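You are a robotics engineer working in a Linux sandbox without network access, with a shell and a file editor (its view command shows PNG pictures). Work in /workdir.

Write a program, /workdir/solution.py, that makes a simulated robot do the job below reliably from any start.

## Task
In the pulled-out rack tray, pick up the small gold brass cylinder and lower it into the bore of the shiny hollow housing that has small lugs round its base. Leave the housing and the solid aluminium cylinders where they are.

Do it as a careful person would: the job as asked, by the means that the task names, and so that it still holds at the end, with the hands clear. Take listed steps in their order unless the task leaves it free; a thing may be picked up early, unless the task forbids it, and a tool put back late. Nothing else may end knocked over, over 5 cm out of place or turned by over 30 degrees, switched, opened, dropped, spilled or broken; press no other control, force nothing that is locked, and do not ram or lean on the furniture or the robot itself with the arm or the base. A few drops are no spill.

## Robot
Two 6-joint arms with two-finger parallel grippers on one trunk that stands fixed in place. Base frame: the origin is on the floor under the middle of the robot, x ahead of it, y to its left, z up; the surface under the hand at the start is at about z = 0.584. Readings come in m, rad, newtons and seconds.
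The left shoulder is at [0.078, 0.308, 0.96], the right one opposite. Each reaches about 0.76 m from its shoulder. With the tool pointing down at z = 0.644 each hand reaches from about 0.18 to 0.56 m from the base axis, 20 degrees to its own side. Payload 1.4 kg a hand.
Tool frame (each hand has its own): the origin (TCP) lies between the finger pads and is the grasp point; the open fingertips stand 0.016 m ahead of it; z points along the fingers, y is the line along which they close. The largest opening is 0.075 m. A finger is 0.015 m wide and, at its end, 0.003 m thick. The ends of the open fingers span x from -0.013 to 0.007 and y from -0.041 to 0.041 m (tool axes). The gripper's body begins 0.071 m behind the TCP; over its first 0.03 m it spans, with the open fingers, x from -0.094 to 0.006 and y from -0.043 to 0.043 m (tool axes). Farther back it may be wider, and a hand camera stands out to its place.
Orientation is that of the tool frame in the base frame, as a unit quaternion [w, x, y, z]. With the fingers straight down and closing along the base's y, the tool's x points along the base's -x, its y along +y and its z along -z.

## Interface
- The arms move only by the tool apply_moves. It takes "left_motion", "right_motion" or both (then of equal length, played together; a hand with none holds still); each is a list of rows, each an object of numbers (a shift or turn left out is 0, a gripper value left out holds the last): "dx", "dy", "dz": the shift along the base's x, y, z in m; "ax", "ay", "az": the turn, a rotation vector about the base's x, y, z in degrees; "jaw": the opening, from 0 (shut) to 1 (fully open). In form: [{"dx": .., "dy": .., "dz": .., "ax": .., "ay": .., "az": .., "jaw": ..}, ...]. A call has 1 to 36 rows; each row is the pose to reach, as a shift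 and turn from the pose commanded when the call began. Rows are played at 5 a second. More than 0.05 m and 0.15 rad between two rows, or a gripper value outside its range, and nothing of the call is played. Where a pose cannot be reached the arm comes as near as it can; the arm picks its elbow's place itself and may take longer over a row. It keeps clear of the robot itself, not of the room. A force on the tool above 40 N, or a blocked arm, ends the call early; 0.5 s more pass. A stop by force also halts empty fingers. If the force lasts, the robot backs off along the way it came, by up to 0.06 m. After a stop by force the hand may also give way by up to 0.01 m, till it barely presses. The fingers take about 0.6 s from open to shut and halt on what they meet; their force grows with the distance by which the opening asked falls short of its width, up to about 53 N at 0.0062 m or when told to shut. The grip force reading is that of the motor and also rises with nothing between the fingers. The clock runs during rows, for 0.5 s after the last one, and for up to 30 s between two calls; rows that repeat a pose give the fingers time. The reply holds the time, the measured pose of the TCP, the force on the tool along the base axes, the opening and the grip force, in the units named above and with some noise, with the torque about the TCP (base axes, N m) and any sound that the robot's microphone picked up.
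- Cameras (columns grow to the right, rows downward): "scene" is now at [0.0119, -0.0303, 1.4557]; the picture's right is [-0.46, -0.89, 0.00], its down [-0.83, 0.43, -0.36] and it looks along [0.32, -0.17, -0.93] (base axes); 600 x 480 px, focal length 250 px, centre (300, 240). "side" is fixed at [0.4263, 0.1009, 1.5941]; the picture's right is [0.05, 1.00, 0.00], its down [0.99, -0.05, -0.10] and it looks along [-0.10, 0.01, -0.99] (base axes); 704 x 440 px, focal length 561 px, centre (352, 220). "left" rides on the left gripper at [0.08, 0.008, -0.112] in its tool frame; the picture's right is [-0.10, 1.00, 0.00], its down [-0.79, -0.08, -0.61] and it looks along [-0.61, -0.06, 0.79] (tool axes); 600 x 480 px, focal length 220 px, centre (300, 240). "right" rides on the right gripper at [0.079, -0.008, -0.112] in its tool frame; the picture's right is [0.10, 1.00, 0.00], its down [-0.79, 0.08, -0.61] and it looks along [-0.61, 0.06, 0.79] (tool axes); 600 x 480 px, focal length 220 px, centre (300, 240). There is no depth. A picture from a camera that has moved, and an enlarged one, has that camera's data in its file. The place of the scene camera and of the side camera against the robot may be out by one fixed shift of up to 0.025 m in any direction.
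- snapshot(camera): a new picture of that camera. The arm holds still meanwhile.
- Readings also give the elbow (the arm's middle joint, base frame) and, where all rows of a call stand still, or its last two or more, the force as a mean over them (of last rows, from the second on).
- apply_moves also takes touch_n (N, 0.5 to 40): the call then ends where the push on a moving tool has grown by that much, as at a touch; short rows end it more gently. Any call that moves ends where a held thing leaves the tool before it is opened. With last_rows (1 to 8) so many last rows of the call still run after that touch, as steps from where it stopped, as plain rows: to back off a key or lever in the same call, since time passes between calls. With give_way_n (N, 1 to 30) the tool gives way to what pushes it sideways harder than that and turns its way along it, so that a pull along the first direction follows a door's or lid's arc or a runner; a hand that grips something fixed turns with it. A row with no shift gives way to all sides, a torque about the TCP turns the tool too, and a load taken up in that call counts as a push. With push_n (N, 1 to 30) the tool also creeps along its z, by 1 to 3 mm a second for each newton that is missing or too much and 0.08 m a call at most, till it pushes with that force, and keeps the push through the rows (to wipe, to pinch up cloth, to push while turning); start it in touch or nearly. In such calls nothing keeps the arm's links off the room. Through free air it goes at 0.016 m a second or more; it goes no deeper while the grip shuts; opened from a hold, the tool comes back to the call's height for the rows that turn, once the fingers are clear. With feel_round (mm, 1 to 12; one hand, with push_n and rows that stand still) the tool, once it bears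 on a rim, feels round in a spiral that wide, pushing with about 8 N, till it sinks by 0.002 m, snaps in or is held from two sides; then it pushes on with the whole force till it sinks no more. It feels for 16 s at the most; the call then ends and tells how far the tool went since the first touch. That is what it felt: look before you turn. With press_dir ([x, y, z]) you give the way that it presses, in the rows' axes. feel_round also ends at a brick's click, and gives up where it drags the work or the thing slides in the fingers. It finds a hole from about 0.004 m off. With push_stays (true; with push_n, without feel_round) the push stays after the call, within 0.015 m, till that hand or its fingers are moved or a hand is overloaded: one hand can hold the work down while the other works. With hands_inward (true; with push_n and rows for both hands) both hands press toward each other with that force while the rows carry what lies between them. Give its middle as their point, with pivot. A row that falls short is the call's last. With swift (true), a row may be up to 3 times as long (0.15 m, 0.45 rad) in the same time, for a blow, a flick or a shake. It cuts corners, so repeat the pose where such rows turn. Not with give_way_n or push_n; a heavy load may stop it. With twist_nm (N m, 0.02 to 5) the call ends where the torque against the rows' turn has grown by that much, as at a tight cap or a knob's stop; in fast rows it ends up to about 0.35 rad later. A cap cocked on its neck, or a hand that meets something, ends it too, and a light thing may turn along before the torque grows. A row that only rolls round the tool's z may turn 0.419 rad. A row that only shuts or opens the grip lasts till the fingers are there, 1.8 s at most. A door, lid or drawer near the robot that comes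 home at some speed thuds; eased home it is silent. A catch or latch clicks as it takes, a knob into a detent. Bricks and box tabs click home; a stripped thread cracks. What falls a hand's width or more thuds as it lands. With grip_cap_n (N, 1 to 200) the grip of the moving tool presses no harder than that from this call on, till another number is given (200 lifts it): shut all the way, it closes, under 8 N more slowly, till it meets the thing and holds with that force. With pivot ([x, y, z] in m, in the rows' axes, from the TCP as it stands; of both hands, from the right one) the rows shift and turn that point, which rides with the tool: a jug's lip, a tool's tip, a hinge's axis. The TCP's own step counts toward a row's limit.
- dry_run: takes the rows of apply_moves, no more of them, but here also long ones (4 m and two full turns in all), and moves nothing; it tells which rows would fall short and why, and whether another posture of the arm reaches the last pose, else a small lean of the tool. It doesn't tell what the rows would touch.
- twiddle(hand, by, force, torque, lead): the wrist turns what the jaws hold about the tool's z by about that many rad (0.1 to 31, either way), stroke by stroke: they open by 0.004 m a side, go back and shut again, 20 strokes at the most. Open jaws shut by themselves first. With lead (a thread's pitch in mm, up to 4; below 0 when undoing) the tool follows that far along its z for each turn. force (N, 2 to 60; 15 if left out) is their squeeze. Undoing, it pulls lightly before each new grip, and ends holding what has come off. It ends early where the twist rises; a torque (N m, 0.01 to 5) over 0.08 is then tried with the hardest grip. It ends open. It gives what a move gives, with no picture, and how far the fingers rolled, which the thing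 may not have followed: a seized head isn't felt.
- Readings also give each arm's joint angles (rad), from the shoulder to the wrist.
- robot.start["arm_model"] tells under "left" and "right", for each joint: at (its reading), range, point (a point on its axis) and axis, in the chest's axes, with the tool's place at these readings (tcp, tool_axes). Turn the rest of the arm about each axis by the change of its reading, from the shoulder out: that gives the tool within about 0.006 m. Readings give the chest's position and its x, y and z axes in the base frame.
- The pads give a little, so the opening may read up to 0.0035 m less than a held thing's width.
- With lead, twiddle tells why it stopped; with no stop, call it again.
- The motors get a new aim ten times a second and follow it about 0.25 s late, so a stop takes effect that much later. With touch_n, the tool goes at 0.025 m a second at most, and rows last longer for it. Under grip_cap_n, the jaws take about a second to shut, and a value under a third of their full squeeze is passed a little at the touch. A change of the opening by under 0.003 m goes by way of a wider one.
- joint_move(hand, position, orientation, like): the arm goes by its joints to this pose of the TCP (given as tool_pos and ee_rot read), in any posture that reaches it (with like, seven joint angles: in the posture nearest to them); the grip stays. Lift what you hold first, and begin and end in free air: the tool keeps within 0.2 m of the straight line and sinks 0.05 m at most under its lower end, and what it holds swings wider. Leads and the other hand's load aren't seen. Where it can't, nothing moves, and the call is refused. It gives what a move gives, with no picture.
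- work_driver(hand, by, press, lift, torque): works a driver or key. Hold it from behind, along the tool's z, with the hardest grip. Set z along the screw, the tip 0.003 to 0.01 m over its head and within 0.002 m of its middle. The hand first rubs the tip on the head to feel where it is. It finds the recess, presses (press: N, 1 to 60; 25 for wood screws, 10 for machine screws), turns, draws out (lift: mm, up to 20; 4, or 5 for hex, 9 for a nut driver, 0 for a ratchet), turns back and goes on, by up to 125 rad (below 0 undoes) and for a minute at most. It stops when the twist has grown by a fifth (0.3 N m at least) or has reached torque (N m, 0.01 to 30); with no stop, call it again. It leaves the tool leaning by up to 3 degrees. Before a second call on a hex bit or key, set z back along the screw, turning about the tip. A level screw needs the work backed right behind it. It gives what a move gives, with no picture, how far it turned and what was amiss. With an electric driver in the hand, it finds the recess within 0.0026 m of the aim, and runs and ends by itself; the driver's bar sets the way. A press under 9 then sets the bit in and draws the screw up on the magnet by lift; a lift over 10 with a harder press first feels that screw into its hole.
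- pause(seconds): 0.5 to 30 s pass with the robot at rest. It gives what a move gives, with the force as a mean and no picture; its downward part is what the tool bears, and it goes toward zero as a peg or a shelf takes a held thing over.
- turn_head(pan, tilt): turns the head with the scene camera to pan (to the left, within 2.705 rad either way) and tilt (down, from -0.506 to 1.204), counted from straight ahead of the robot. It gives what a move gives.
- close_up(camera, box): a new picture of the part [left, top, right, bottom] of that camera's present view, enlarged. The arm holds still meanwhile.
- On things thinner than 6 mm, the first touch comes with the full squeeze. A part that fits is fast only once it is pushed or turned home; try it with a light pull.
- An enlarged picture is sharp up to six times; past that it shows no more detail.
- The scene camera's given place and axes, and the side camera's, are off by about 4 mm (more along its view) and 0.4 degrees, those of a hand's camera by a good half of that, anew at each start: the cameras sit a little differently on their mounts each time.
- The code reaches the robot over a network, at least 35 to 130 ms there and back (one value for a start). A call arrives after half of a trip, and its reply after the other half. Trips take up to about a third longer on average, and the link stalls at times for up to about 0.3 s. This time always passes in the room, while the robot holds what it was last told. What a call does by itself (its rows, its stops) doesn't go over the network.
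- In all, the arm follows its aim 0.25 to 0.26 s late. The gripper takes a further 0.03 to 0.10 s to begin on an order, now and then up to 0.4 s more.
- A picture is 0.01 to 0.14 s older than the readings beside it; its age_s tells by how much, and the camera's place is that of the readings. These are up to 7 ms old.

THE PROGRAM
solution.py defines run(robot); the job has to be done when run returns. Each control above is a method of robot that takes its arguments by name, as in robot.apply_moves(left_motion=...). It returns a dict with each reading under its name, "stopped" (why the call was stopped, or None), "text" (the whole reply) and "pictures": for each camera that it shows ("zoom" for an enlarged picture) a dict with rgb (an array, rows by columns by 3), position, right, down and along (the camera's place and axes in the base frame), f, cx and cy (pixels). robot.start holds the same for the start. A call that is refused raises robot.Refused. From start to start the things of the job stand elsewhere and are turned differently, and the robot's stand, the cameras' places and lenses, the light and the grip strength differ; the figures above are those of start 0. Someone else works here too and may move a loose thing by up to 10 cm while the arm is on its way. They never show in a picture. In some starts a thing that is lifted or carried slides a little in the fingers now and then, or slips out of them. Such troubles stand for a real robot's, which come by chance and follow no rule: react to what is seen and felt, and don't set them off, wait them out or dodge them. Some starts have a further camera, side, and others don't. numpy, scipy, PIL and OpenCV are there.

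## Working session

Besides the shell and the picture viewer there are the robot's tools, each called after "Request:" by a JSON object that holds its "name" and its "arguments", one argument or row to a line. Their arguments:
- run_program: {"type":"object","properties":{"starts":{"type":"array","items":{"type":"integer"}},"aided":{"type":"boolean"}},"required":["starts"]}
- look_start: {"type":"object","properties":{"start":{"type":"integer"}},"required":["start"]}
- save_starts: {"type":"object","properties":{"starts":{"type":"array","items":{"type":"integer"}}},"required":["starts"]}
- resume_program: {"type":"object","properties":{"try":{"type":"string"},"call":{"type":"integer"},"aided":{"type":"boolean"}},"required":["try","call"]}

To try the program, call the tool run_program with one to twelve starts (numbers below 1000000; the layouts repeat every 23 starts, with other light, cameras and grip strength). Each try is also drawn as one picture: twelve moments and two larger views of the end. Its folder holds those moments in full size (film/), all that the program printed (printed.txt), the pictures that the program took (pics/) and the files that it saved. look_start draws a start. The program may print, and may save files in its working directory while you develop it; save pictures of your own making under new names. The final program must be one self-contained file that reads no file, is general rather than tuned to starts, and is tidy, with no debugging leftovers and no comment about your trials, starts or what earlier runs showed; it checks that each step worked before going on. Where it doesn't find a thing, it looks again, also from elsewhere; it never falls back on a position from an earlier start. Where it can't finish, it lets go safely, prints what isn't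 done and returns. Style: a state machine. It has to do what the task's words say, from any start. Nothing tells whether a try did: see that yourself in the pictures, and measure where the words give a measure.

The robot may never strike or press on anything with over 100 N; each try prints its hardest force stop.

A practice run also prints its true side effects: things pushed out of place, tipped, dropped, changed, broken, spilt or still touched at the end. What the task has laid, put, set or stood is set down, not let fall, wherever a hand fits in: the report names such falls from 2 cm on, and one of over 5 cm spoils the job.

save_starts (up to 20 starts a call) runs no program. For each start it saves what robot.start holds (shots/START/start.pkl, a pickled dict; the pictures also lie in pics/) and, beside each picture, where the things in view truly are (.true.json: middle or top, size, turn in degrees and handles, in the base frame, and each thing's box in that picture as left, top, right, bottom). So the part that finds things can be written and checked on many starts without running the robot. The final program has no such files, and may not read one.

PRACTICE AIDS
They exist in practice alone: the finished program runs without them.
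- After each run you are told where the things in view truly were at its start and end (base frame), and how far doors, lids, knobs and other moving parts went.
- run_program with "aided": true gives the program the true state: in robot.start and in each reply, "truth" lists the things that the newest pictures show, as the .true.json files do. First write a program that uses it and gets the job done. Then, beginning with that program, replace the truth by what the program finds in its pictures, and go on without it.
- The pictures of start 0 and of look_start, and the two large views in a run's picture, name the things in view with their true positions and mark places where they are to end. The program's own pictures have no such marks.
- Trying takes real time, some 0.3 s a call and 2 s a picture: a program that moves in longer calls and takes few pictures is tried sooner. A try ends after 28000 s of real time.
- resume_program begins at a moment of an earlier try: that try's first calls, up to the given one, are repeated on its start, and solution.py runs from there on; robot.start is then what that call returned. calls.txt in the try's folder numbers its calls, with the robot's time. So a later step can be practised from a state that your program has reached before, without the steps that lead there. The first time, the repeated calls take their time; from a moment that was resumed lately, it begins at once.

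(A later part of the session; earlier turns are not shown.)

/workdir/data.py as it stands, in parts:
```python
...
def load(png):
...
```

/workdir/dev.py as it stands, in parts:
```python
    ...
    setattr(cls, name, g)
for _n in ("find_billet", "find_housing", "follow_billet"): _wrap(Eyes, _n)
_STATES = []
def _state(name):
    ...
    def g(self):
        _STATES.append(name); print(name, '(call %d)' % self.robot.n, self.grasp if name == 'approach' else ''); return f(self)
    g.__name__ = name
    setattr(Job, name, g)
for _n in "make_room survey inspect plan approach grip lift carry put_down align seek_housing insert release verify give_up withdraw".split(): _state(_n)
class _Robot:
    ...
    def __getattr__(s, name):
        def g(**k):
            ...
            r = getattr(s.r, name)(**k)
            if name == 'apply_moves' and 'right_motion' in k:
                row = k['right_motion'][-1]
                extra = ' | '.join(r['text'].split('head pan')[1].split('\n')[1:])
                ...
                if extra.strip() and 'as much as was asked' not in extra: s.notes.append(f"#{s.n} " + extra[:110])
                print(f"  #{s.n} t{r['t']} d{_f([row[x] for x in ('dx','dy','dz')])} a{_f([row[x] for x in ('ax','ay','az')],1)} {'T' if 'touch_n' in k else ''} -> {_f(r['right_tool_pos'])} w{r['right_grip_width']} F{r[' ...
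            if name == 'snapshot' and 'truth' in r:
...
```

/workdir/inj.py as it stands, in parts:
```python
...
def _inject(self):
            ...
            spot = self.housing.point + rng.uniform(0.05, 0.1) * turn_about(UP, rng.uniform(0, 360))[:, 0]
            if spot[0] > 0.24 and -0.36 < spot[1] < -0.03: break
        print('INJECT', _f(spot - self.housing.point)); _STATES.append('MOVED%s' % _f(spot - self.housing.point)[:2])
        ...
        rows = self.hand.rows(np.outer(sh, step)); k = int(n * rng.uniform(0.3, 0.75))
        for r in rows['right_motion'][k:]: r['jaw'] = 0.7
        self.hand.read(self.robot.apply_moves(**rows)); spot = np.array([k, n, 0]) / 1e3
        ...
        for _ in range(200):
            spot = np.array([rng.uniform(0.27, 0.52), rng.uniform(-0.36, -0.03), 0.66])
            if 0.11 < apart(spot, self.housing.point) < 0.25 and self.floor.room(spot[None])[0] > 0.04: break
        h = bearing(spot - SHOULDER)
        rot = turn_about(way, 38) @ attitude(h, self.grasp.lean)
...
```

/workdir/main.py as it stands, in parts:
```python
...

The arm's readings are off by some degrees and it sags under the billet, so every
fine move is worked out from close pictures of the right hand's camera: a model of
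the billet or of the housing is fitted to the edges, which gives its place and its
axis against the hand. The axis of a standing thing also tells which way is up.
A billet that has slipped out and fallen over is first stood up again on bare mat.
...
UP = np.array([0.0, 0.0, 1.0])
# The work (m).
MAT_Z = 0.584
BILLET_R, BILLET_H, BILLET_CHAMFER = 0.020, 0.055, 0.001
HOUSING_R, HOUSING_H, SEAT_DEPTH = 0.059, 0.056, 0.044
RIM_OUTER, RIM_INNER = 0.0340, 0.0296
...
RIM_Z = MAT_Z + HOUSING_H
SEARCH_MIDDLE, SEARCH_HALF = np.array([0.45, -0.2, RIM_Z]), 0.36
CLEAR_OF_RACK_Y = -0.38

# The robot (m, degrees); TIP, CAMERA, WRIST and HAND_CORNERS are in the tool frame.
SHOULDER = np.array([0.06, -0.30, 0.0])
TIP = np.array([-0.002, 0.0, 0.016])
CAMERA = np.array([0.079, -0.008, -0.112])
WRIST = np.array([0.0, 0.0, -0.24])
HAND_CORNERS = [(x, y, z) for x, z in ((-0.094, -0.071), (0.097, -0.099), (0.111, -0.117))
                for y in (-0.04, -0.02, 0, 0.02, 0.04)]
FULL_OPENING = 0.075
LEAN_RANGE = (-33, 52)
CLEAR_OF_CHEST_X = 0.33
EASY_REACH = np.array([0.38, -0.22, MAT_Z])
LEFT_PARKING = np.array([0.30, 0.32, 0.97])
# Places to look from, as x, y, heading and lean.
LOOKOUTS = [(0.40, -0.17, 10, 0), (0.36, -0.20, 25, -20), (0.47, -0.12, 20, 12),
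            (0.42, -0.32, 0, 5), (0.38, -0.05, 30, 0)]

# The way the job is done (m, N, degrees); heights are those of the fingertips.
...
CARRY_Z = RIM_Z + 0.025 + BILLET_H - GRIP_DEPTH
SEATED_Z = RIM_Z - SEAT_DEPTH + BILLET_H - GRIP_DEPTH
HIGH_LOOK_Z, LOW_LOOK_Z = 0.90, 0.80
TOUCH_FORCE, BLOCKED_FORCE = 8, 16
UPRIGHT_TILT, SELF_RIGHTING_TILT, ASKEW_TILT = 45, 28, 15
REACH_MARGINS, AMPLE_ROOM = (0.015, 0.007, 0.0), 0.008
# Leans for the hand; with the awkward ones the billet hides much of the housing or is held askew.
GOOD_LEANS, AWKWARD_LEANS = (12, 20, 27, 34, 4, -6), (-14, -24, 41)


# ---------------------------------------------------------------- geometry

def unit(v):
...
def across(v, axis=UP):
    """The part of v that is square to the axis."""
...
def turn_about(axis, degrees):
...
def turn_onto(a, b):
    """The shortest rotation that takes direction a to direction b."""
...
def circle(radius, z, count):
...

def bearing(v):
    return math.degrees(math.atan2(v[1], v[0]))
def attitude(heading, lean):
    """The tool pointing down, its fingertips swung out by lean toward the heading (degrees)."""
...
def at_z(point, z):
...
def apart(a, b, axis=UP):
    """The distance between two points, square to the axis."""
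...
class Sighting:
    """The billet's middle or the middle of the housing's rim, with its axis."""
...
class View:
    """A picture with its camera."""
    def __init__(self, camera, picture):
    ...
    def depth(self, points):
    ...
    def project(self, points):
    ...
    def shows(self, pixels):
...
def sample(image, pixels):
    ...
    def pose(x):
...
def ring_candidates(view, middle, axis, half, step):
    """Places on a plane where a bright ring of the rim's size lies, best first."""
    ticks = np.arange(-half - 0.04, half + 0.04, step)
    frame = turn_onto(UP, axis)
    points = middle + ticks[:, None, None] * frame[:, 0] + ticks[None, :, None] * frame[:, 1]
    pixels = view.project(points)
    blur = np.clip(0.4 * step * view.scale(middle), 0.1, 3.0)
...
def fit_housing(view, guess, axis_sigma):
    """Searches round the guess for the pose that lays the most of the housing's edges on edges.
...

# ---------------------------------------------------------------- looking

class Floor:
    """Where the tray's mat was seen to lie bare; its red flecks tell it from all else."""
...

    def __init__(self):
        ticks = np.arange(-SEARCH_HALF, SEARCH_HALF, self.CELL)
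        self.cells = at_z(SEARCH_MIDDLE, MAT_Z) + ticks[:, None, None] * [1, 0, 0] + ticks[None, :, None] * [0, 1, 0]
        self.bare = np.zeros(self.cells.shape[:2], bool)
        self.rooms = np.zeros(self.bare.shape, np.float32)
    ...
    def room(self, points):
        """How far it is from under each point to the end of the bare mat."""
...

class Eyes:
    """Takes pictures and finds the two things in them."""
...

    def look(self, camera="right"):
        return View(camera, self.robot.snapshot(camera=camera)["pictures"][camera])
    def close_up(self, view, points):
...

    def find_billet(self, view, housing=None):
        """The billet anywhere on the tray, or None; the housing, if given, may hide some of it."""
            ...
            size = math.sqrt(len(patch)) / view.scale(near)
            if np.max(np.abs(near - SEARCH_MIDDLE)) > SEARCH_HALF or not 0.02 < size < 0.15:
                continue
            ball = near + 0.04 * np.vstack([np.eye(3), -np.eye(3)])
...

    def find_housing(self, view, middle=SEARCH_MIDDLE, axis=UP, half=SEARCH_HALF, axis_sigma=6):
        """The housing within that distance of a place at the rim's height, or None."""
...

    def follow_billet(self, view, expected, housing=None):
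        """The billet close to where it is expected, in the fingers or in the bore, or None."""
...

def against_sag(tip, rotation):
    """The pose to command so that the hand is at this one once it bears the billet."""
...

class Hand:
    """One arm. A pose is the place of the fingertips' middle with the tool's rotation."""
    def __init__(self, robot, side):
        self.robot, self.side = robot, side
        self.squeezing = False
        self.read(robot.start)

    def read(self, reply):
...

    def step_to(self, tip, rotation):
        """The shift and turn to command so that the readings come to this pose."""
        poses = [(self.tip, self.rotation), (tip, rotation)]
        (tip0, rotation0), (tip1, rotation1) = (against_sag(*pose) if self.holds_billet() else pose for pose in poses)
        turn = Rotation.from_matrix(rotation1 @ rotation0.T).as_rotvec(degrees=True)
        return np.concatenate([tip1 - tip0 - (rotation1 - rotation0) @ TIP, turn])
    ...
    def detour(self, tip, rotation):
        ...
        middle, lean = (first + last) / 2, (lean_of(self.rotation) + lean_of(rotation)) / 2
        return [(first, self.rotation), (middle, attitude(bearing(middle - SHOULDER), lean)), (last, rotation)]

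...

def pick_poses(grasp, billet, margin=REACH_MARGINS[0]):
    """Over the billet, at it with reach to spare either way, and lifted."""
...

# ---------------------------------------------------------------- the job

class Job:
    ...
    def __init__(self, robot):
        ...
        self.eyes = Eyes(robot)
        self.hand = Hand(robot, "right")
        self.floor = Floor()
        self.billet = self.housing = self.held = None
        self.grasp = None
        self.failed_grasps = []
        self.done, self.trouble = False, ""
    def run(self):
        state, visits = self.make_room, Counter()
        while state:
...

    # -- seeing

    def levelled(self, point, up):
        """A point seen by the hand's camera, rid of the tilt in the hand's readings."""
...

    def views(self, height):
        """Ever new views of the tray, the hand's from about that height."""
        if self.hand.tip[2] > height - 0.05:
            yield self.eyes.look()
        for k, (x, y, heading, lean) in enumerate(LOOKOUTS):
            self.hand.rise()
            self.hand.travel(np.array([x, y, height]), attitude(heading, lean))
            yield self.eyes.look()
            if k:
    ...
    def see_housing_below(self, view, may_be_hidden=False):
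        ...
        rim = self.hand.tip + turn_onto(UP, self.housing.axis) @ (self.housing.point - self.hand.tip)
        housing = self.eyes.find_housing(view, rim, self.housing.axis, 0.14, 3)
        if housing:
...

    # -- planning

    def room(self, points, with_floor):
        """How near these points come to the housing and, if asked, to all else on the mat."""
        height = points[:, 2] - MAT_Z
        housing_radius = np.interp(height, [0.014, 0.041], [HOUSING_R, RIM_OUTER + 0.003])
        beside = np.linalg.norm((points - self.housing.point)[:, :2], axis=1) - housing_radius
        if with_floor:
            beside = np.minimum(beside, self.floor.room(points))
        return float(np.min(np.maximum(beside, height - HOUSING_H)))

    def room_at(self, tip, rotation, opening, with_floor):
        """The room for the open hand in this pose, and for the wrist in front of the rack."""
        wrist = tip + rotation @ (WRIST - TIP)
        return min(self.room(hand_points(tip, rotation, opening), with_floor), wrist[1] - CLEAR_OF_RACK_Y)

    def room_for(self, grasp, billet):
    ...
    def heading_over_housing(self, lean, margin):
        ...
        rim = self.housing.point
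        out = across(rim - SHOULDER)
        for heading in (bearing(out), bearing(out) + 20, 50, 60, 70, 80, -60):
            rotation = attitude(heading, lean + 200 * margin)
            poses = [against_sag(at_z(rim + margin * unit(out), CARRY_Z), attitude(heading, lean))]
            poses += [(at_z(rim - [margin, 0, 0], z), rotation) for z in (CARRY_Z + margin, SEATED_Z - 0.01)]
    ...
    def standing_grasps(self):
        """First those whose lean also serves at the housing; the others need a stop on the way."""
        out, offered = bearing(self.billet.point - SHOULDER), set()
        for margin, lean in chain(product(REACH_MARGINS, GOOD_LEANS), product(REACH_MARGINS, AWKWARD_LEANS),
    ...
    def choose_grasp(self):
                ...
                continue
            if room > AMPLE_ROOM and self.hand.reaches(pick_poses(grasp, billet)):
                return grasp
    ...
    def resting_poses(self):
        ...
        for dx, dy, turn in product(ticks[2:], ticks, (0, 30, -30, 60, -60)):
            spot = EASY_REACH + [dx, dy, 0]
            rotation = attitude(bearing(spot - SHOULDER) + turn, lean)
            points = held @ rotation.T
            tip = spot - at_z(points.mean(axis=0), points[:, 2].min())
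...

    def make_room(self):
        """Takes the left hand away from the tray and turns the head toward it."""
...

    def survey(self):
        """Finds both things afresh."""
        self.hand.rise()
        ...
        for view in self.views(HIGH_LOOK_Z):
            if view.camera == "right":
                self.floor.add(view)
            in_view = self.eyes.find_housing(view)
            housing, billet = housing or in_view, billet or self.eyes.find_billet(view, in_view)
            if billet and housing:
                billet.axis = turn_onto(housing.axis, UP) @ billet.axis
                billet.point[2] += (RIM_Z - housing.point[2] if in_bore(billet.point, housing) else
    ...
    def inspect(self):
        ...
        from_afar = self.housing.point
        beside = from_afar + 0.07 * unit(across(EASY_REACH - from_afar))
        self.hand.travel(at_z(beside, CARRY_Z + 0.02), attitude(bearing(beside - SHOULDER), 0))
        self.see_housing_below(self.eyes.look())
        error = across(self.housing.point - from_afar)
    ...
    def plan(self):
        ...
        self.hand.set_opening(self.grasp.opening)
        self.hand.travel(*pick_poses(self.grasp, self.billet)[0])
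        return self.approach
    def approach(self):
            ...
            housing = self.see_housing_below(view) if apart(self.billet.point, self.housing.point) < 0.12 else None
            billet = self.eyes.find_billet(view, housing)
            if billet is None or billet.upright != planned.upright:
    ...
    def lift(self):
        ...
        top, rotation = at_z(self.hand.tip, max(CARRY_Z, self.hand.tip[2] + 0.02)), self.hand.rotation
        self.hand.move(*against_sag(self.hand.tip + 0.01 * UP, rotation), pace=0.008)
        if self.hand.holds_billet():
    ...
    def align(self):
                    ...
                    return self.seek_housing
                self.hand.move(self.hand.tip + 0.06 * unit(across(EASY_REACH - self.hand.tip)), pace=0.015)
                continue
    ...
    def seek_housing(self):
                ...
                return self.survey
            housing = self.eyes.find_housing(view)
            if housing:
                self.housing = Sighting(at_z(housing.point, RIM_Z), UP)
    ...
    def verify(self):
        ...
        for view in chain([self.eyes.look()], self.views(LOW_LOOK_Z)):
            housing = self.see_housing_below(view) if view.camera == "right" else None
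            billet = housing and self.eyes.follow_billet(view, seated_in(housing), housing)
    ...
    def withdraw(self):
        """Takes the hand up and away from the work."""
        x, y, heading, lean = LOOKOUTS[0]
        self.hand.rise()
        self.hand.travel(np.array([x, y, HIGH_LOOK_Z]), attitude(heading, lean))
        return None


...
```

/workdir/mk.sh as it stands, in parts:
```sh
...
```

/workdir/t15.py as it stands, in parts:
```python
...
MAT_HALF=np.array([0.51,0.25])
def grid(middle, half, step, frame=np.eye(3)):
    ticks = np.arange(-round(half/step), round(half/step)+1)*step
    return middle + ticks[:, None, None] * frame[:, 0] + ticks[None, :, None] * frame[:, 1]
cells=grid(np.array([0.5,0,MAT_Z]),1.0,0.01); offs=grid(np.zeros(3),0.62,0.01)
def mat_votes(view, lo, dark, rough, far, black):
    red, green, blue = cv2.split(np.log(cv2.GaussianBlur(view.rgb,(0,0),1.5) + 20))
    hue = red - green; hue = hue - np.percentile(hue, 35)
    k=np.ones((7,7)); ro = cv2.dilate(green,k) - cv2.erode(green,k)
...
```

View /workdir/v/m.png

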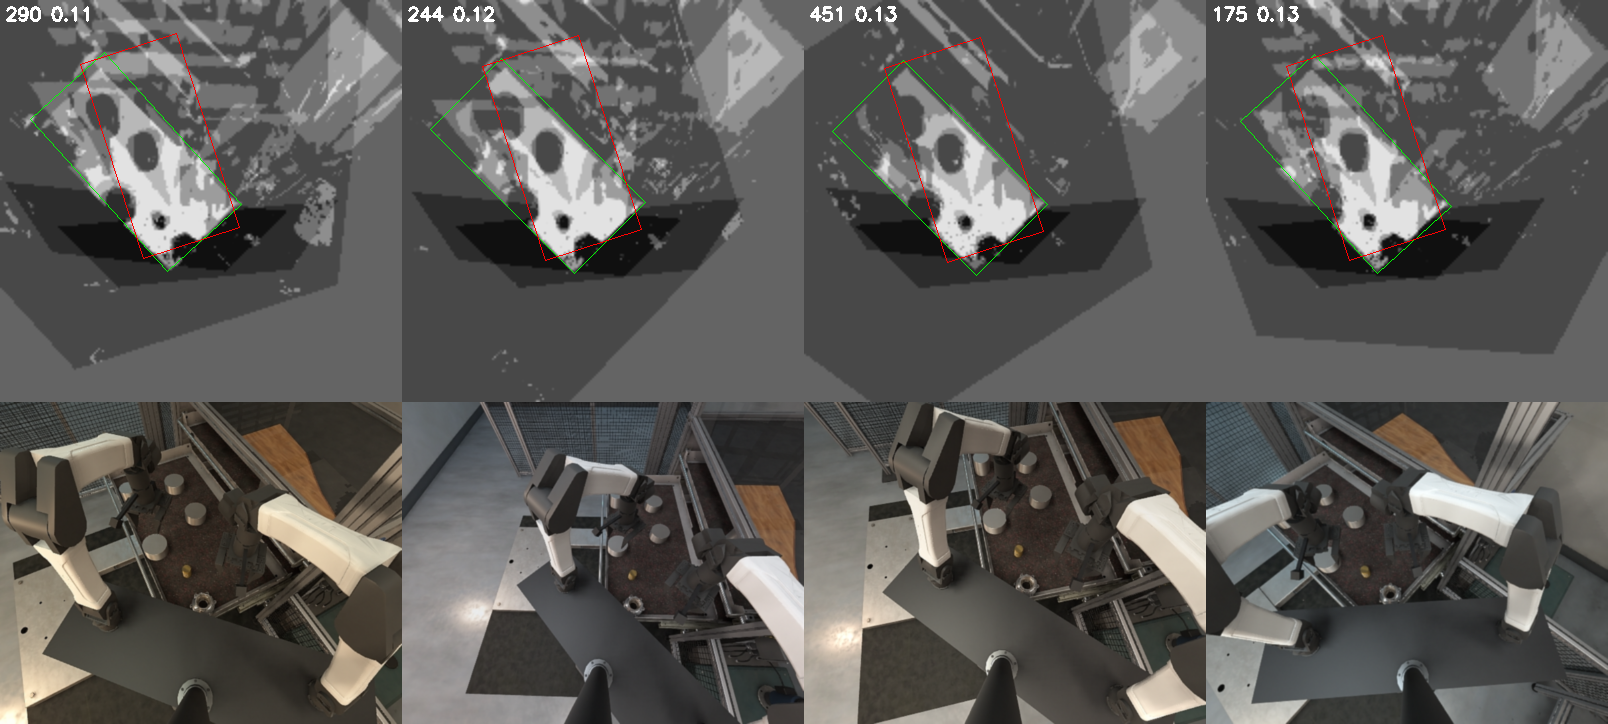

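```bash
cd /workdir; cp main.py main_v3.py; python3 - <<'E'
s=open('main.py').read()
def rep(a,b,n=1):
    global s
    assert s.count(a)==n,(s.count(a),a)
    s=s.replace(a,b)

rep('''The arm's readings are off by some degrees and it sags under the billet, so every
fine move is worked out from close pictures of the right hand's camera: a model of
the billet or of the housing is fitted to the edges, which gives its place and its
axis against the hand.''','''The tray is found first: it tells where the rack stands and which arm is the nearer.
The arm's readings are off by some degrees and it sags under the billet, so every
fine move is worked out from close pictures of the working hand's camera: a model of
the billet or of the housing is fitted to the edges, which gives its place and its
axis against the hand.''')
rep('MAT_Z = 0.584\n','MAT_Z, MAT_HALF = 0.584, np.array([0.51, 0.25])\n')
rep('''SEARCH_MIDDLE, SEARCH_HALF = np.array([0.45, -0.2, RIM_Z]), 0.36
CLEAR_OF_RACK_Y = -0.38

# The robot (m, degrees); TIP, CAMERA, WRIST and HAND_CORNERS are in the tool frame.
SHOULDER = np.array([0.06, -0.30, 0.0])
TIP = np.array([-0.002, 0.0, 0.016])
CAMERA = np.array([0.079, -0.008, -0.112])
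''','''
# The hand (m, degrees), in the tool frame.
TIP = np.array([-0.002, 0.0, 0.016])
CAMERA = np.array([0.08, 0.0, -0.112])
''')
rep('''LEAN_RANGE = (-33, 52)
CLEAR_OF_CHEST_X = 0.33
EASY_REACH = np.array([0.38, -0.22, MAT_Z])
LEFT_PARKING = np.array([0.30, 0.32, 0.97])
# Places to look from, as x, y, heading and lean.
LOOKOUTS = [(0.40, -0.17, 10, 0), (0.36, -0.20, 25, -20), (0.47, -0.12, 20, 12),
            (0.42, -0.32, 0, 5), (0.38, -0.05, 30, 0)]
''','''LEAN_RANGE = (-33, 52)

# The left arm (m), in the base frame; the right one is its mirror image.
SHOULDER = np.array([0.06, 0.30, 0.0])
EASY_REACH = np.array([0.38, 0.22, MAT_Z])
PARKING = np.array([0.30, 0.32, 0.97])
CLEAR_OF_CHEST_X = 0.33
''')
rep('''HIGH_LOOK_Z, LOW_LOOK_Z = 0.90, 0.80
''','''HIGH_LOOK_Z, LOW_LOOK_Z = 0.90, 0.80
SEARCH_HALF, HEAD_TILT = 0.36, 68
WRIST_TO_RACK, TRAVEL_TO_RACK = 0.125, 0.185
''')
rep('''GOOD_LEANS, AWKWARD_LEANS = (12, 20, 27, 34, 4, -6), (-14, -24, 41)
''','''GOOD_LEANS, AWKWARD_LEANS = (12, 20, 27, 34, 4, -6), (-14, -24, 41)
# Places to look from, as a shift from the easiest spot along the tray and toward the rack, and a lean.
LOOKOUTS = [(0.02, -0.05, 0), (-0.02, -0.02, -20), (0.09, -0.10, 12), (0.04, 0.10, 5), (0.0, -0.17, 0)]
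''')
rep('''def bearing(v):''','''def grid(middle, half, step, frame=np.eye(3)):
    """A square of points round the middle, on the plane of the frame's x and y."""
    ticks = np.arange(-round(half / step), round(half / step) + 1) * step
    return middle + ticks[:, None, None] * frame[:, 0] + ticks[None, :, None] * frame[:, 1]


def bearing(v):''')
rep('''    ticks = np.arange(-half - 0.04, half + 0.04, step)
    frame = turn_onto(UP, axis)
    points = middle + ticks[:, None, None] * frame[:, 0] + ticks[None, :, None] * frame[:, 1]
''','''    points = grid(middle, half + 0.04, step, turn_onto(UP, axis))
''')
rep('''# ---------------------------------------------------------------- looking

class Floor:''','''# ---------------------------------------------------------------- the tray in a picture

@dataclass
class Tray:
    """The middle of the tray's mat, and two directions: away along the tray, and toward the rack."""
    middle: np.ndarray
    axes: np.ndarray

    @property
    def near_half(self):
        return self.middle - MAT_HALF[0] / 2 * self.axes[0]

    def holds(self, point):
        return np.all(np.abs(self.axes @ (point - self.middle)) < MAT_HALF + 0.06)

    def to_rack(self, point):
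        return MAT_HALF[1] - self.axes[1] @ (point - self.middle)

    def nearest(self, point, inset):
        """The nearest place that lies that far in from the mat's edges, and well clear of the rack."""
        local = np.clip(self.axes @ (point - self.middle), inset - MAT_HALF, MAT_HALF - [inset, TRAVEL_TO_RACK])
        return self.middle + local @ self.axes


def mat_votes(view, points):
    """Above zero where the picture shows the mat's dark red, below zero where it shows something else."""
    red, green, _ = cv2.split(np.log(cv2.GaussianBlur(view.rgb, (0, 0), 1.5) + 20))
    hue = red - green - np.percentile(red - green, 35)
    votes = ((hue > 0.055) & (hue < 0.25) & (green < math.log(110))).astype(np.float32) - 0.4
    if view.camera != "scene":
        behind_fingers = votes[round(0.42 * len(votes)):]
        behind_fingers[behind_fingers < 0] = 0
    pixels = view.project(points)
    return sample(votes, pixels) * (view.shows(pixels) & (view.depth(points) > 0.05))


def find_tray(views):
    """Lays a rectangle of the mat's size over what these views show of it; None if it fits badly."""
    step = 0.01
    cells, offsets = grid(np.array([0.5, 0, MAT_Z]), 1.0, step), grid(np.zeros(3), 0.62, step)
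    votes = np.mean([mat_votes(view, cells) for view in views], axis=0) * step ** 2
    tray, best = None, 0.06
    for heading in range(-60, 61, 3):
        along, left = turn_about(UP, heading).T[:2]
        outside = np.max(np.abs(offsets @ np.column_stack([along, left])) - MAT_HALF, axis=2)
        kernel = np.interp(outside, [-0.01, 0.01, 0.04, 0.05], [1, -1, -1, 0])
        score = cv2.filter2D(votes, -1, kernel, borderType=cv2.BORDER_CONSTANT)
        if score.max() > best:
            middle = cells[np.unravel_index(np.argmax(score), score.shape)]
            # The rack stands at the long side that is farther from the robot.
            tray, best = Tray(middle, np.array([along, math.copysign(1, middle @ left) * left])), score.max()
    return tray


class Floor:''')
rep('''    def __init__(self):
        ticks = np.arange(-SEARCH_HALF, SEARCH_HALF, self.CELL)
        self.cells = at_z(SEARCH_MIDDLE, MAT_Z) + ticks[:, None, None] * [1, 0, 0] + ticks[None, :, None] * [0, 1, 0]
''','''    def __init__(self, tray):
        self.cells = grid(tray.near_half, SEARCH_HALF, self.CELL)
''')
rep('''class Eyes:''','''# ---------------------------------------------------------------- looking

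class Eyes:''')
rep('''    def look(self, camera="right"):''','''    def look(self, camera):''')
rep('''    def find_billet(self, view, housing=None):''','''    def find_billet(self, view, tray, housing=None):''')
rep('''            if np.max(np.abs(near - SEARCH_MIDDLE)) > SEARCH_HALF or not 0.02 < size < 0.15:
''','''            if not (tray.holds(near) and 0.02 < size < 0.15):
''')
a=s.index('    def find_housing(self, view, middle='); b=s.index('    def follow_billet(')
s=s[:a]+'''    def housing_at(self, view, rings, axis_sigma, least_support):
        """The housing at one of the two best of these rings, or None."""
        for ring in rings[:2]:
            near = self.close_up(view, ring.point + circle(RIM_OUTER + 0.004, 0, 12))
            sharper = ring_candidates(near, ring.point, ring.axis, 0.008, 0.001)
            housing = fit_housing(near, sharper[0] if sharper else ring, axis_sigma)
            if housing.support > least_support and abs(housing.point[2] - ring.point[2]) < 0.05:
                return housing
        return None

    def find_housing(self, view, tray):
        """The housing anywhere on the near part of the tray, or None."""
        rings = ring_candidates(view, at_z(tray.near_half, RIM_Z), UP, SEARCH_HALF, 0.0015)
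        return self.housing_at(view, [ring for ring in rings if tray.holds(ring.point)], 6, 0.55)

    def follow_housing(self, view, expected):
        """The housing close to where it is expected, or None."""
        return self.housing_at(view, ring_candidates(view, expected.point, expected.axis, 0.14, 0.0012), 3, 0.45)

'''+s[b:]

# arms
a=s.index('def against_sag(tip, rotation):'); b=s.index('class Hand:')
s=s[:a]+s[b:]
rep('''        self.robot, self.side = robot, side
        self.squeezing = False
''','''        self.robot, self.side = robot, side
        self.outward = 1 if side == "left" else -1
        self.squeezing = False
''')
rep('''    def step_to(self, tip, rotation):''','''    def own(self, point):
        """This arm's counterpart of a place given for the left one."""
        return point * [1, self.outward, 1]

    def reach_to(self, point):
        """The level way from the shoulder to the point."""
        return across(point - self.own(SHOULDER))

    def facing(self, point):
        return bearing(self.reach_to(point))

    def against_sag(self, tip, rotation):
        """The pose to command so that the hand is at this one once it bears the billet."""
        out = self.reach_to(tip)
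        reach = np.linalg.norm(out)
        raised = turn_about(np.cross(unit(out), UP), 8 * reach) @ rotation
        return tip + 0.045 * out + 0.125 * reach ** 2 * UP, raised

    def step_to(self, tip, rotation):''')
rep('''        (tip0, rotation0), (tip1, rotation1) = (against_sag(*pose) if self.holds_billet() else pose for pose in poses)
''','''        if self.holds_billet():
            poses = [self.against_sag(*pose) for pose in poses]
        (tip0, rotation0), (tip1, rotation1) = poses
''')
rep('attitude(bearing(middle - SHOULDER), lean)','attitude(self.facing(middle), lean)')
a=s.index('def pick_poses('); b=s.index('# ---------------------------------------------------------------- the job')
s=s[:a]+s[b:]
rep('''        self.hand = Hand(robot, "right")
        self.floor = Floor()
        self.billet = self.housing = self.held = None
        self.grasp = None
''','''        self.hand, self.idle_hand = Hand(robot, "right"), Hand(robot, "left")
        self.tray = self.floor = self.billet = self.housing = self.held = self.grasp = None
''')
rep('state, visits = self.make_room, Counter()','state, visits = self.locate, Counter()')
rep('''    # -- seeing

''','''    def change_hands(self):
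        self.hand, self.idle_hand = self.idle_hand, self.hand
        return self.make_room

    # -- seeing

    def look(self):
        return self.eyes.look(self.hand.side)

''')
s=s.replace('self.eyes.look()','self.look()')
rep('''    def views(self, height):''','''    def go_to_lookout(self, lookout, height):
        *shift, lean = lookout
        spot = self.tray.nearest(self.easy_spot() + shift @ self.tray.axes, 0)
        self.hand.rise()
        self.hand.travel(at_z(spot, height), attitude(self.hand.facing(spot), lean))

    def views(self, height):''')
rep('''        for k, (x, y, heading, lean) in enumerate(LOOKOUTS):
            self.hand.rise()
            self.hand.travel(np.array([x, y, height]), attitude(heading, lean))
''','''        for k, lookout in enumerate(LOOKOUTS):
            self.go_to_lookout(lookout, height)
''')
rep('self.eyes.find_housing(view, rim, self.housing.axis, 0.14, 3)','self.eyes.follow_housing(view, Sighting(rim, self.housing.axis))')
rep('''    # -- planning

''','''    # -- planning

    def easy_spot(self):
        """The place on the mat where the working hand is most at ease."""
        return self.tray.nearest(self.hand.own(EASY_REACH), 0.15)

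    def pick_poses(self, grasp, billet, margin=REACH_MARGINS[0]):
        """Over the billet, at it with reach to spare either way, and lifted."""
        tip, rotation = grasp.pose(billet)
        spare = margin * unit(self.hand.reach_to(tip))
        over = at_z(tip, max(tip[2] + 0.04, CARRY_Z - 0.01))
        return [(over, rotation), (tip - spare, rotation), (tip + spare, rotation),
                self.hand.against_sag(at_z(tip, max(tip[2], CARRY_Z)) + spare, rotation)]

''')
rep('''        return min(self.room(hand_points(tip, rotation, opening), with_floor), wrist[1] - CLEAR_OF_RACK_Y)
''','''        return min(self.room(hand_points(tip, rotation, opening), with_floor), self.tray.to_rack(wrist) - WRIST_TO_RACK)
''')
rep('''        out = across(rim - SHOULDER)
        for heading in (bearing(out), bearing(out) + 20, 50, 60, 70, 80, -60):
            rotation = attitude(heading, lean + 200 * margin)
            poses = [against_sag(at_z''','''        out, inward = self.hand.reach_to(rim), -self.hand.outward
        for heading in (bearing(out), bearing(out) + 20 * inward, *(inward * turn for turn in (50, 60, 70, 80, -60))):
            rotation = attitude(heading, lean + 200 * margin)
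            poses = [self.hand.against_sag(at_z''')
rep('bearing(self.billet.point - SHOULDER), set()','self.hand.facing(self.billet.point), set()')
s=s.replace('reaches(pick_poses(','reaches(self.pick_poses(').replace('travel(*pick_poses(','travel(*self.pick_poses(')
rep('''            spot = EASY_REACH + [dx, dy, 0]
            rotation = attitude(bearing(spot - SHOULDER) + turn, lean)
''','''            spot = self.easy_spot() + [dx, dy, 0]
            rotation = attitude(self.hand.facing(spot) + turn, lean)
''')
a=s.index('    def make_room(self):'); b=s.index('    def survey(self):')
s=s[:a]+'''    def locate(self):
        """Finds the tray before any arm moves, turning the head for more views if need be."""
        views = [View(camera, self.robot.start["pictures"][camera]) for camera in ("left", "right", "scene")]
        self.tray = find_tray(views)
        for pan in (0, -35, 35):
            if self.tray is None:
                self.robot.turn_head(pan=math.radians(pan), tilt=math.radians(HEAD_TILT))
                views.append(self.eyes.look("scene"))
                self.tray = find_tray(views)
        if self.tray is None:
            return self.fail("the tray was not found")
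        return self.make_room if self.hand.outward * self.tray.near_half[1] > 0 else self.change_hands()

    def make_room(self):
        """Takes the idle hand aside as far as the rack allows, and turns the head toward the work."""
        idle = self.idle_hand
        places = [idle.own(PARKING - [0, less, 0]) for less in np.arange(0, 0.3, 0.02)]
        parking = next((place for place in places if self.tray.to_rack(place) > TRAVEL_TO_RACK), places[-1])
        if idle.outward * (parking[1] - idle.tip[1]) > 0.05:
            idle.settle(parking, attitude(0, 0), within=0.02, pace=0.03)
        if idle.outward * (parking[1] - idle.tip[1]) > 0.1:
            return self.fail(f"the {idle.side} arm could not be moved aside")
        self.robot.turn_head(pan=math.radians(bearing(self.tray.near_half)), tilt=math.radians(HEAD_TILT))
        return self.survey

'''+s[b:]
rep('''        """Finds both things afresh."""''','''        """Finds both things afresh, and hands the job over if they lie on the other arm's side."""''')
rep('self.floor = Floor()\n        billet','self.floor = Floor(self.tray)\n        billet')
rep('''            if view.camera == "right":
''','''            if view.camera == self.hand.side:
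''')
rep('''            in_view = self.eyes.find_housing(view)
            housing, billet = housing or in_view, billet or self.eyes.find_billet(view, in_view)
            if billet and housing:
''','''            in_view = self.eyes.find_housing(view, self.tray)
            housing, billet = housing or in_view, billet or self.eyes.find_billet(view, self.tray, in_view)
            if billet and housing:
                if self.idle_hand.outward * (billet.point[1] + housing.point[1]) / 2 > 0.05:
                    return self.change_hands()
''')
rep('''        beside = from_afar + 0.07 * unit(across(EASY_REACH - from_afar))
        self.hand.travel(at_z(beside, CARRY_Z + 0.02), attitude(bearing(beside - SHOULDER), 0))
''','''        beside = from_afar + 0.07 * unit(across(self.easy_spot() - from_afar))
        self.hand.travel(at_z(beside, CARRY_Z + 0.02), attitude(self.hand.facing(beside), 0))
''')
rep('billet = self.eyes.find_billet(view, housing)','billet = self.eyes.find_billet(view, self.tray, housing)')
rep('self.hand.move(*against_sag(','self.hand.move(*self.hand.against_sag(')
rep('unit(across(EASY_REACH - self.hand.tip))','unit(across(self.easy_spot() - self.hand.tip))')
rep('housing = self.eyes.find_housing(view)\n','housing = self.eyes.find_housing(view, self.tray)\n')
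rep('if view.camera == "right" else None','if view.camera == self.hand.side else None')
rep('''        x, y, heading, lean = LOOKOUTS[0]
        self.hand.rise()
        self.hand.travel(np.array([x, y, HIGH_LOOK_Z]), attitude(heading, lean))
        return None
''','''        if self.tray:
            self.go_to_lookout(LOOKOUTS[0], HIGH_LOOK_Z)
        return None
''')
open('main.py','w').write(s)

d=open('dev.py').read()
d=d.replace('("find_billet", "find_housing", "follow_billet")','("find_billet", "find_housing", "follow_housing", "follow_billet")').replace('"make_room survey','"locate make_room survey')
d=d.replace("""if name == 'apply_moves' and 'right_motion' in k:
                row = k['right_motion'][-1]""","""if name == 'apply_moves':
                sd = 'right' if 'right_motion' in k else 'left'
                row = k[sd + '_motion'][-1]""").replace("r['right_tool_pos']","r[sd + '_tool_pos']").replace("r['right_grip_width']","r[sd + '_grip_width']").replace("r['right_force']","r[sd + '_force']").replace('#{s.n} t{','#{s.n}{sd[0]} t{')
d=d.replace("self.grasp if name == 'approach' else ''","self.grasp if name == 'approach' else (self.hand.side, self.tray) if name == 'make_room' else ''")
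open('dev.py','w').write(d)
i=open('inj.py').read()
i=i.replace('bearing(spot - SHOULDER)','self.hand.facing(spot)').replace("rows['right_motion']","rows[self.hand.side + '_motion']").replace("if spot[0] > 0.24 and -0.36 < spot[1] < -0.03: break","if spot[0] > 0.24 and apart(self.tray.nearest(spot, 0.04), spot) < 1e-3: break").replace("rng.uniform(-0.36, -0.03)","self.hand.outward * rng.uniform(0.03, 0.36)").replace("or 40","or -40 * self.hand.outward")
open('inj.py','w').write(i)
E
awk 'length>120 {print FILENAME": "FNR": "length}' main.py; grep -n -E 'SHOULDER|EASY_REACH|"right"|"left"|SEARCH_MIDDLE|against_sag|pick_poses' main.py; ./mk.sh
cat > t16.py <<'E'
import pickle,glob,numpy as np,time
from main import *
R=[]
for n in sorted(int(p.split('/')[1]) for p in glob.glob('shots/*/start.pkl')):
    s=pickle.load(open(f'shots/{n}/start.pkl','rb')); t0=time.time()
    tr=find_tray([View(c,s['pictures'][c]) for c in ('left','right','scene')])
    t=45 if n%23==14 else 0; p=turn_about(UP,-t)@tr.near_half
    R.append((bearing(tr.axes[0])-t,bearing(tr.axes[1])-t+90,p[0]-(0.495 if n%23 in (3,7,10,20) else 0.445),p[1]+(0.306 if n%23 in (11,12,15,18,19,22) else 0.256),time.time()-t0))
print(len(R),np.abs(R).max(0).round(3),np.mean(R,0).round(3))
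E
python3 t16.py
```

```text
44:SHOULDER = np.array([0.06, 0.30, 0.0])
45:EASY_REACH = np.array([0.38, 0.22, MAT_Z])
157:        self.axes = np.array([picture[k] for k in ("right", "down", "along")], float)
597:        self.outward = 1 if side == "left" else -1
619:        return across(point - self.own(SHOULDER))
624:    def against_sag(self, tip, rotation):
635:            poses = [self.against_sag(*pose) for pose in poses]
752:        self.hand, self.idle_hand = Hand(robot, "right"), Hand(robot, "left")
834:        return self.tray.nearest(self.hand.own(EASY_REACH), 0.15)
836:    def pick_poses(self, grasp, billet, margin=REACH_MARGINS[0]):
842:                self.hand.against_sag(at_z(tip, max(tip[2], CARRY_Z)) + spare, rotation)]
873:            poses = [self.hand.against_sag(at_z(rim + margin * unit(out), CARRY_Z), attitude(heading, lean))]
897:            if room > AMPLE_ROOM and self.hand.reaches(self.pick_poses(grasp, billet)):
901:        return next((grasp for _, grasp in tight if self.hand.reaches(self.pick_poses(grasp, billet, 0.002))), None)
906:            self.room_for(grasp, billet) > 2 * AMPLE_ROOM and self.hand.reaches(self.pick_poses(grasp, billet)[:3])
945:        views = [View(camera, self.robot.start["pictures"][camera]) for camera in ("left", "right", "scene")]
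1008:        self.hand.travel(*self.pick_poses(self.grasp, self.billet)[0])
1057:        self.hand.move(*self.hand.against_sag(self.hand.tip + 0.01 * UP, rotation), pace=0.008)
52 [3.    3.    0.03  0.026 0.667] [-0.173 -0.173  0.005  0.003  0.515]
```

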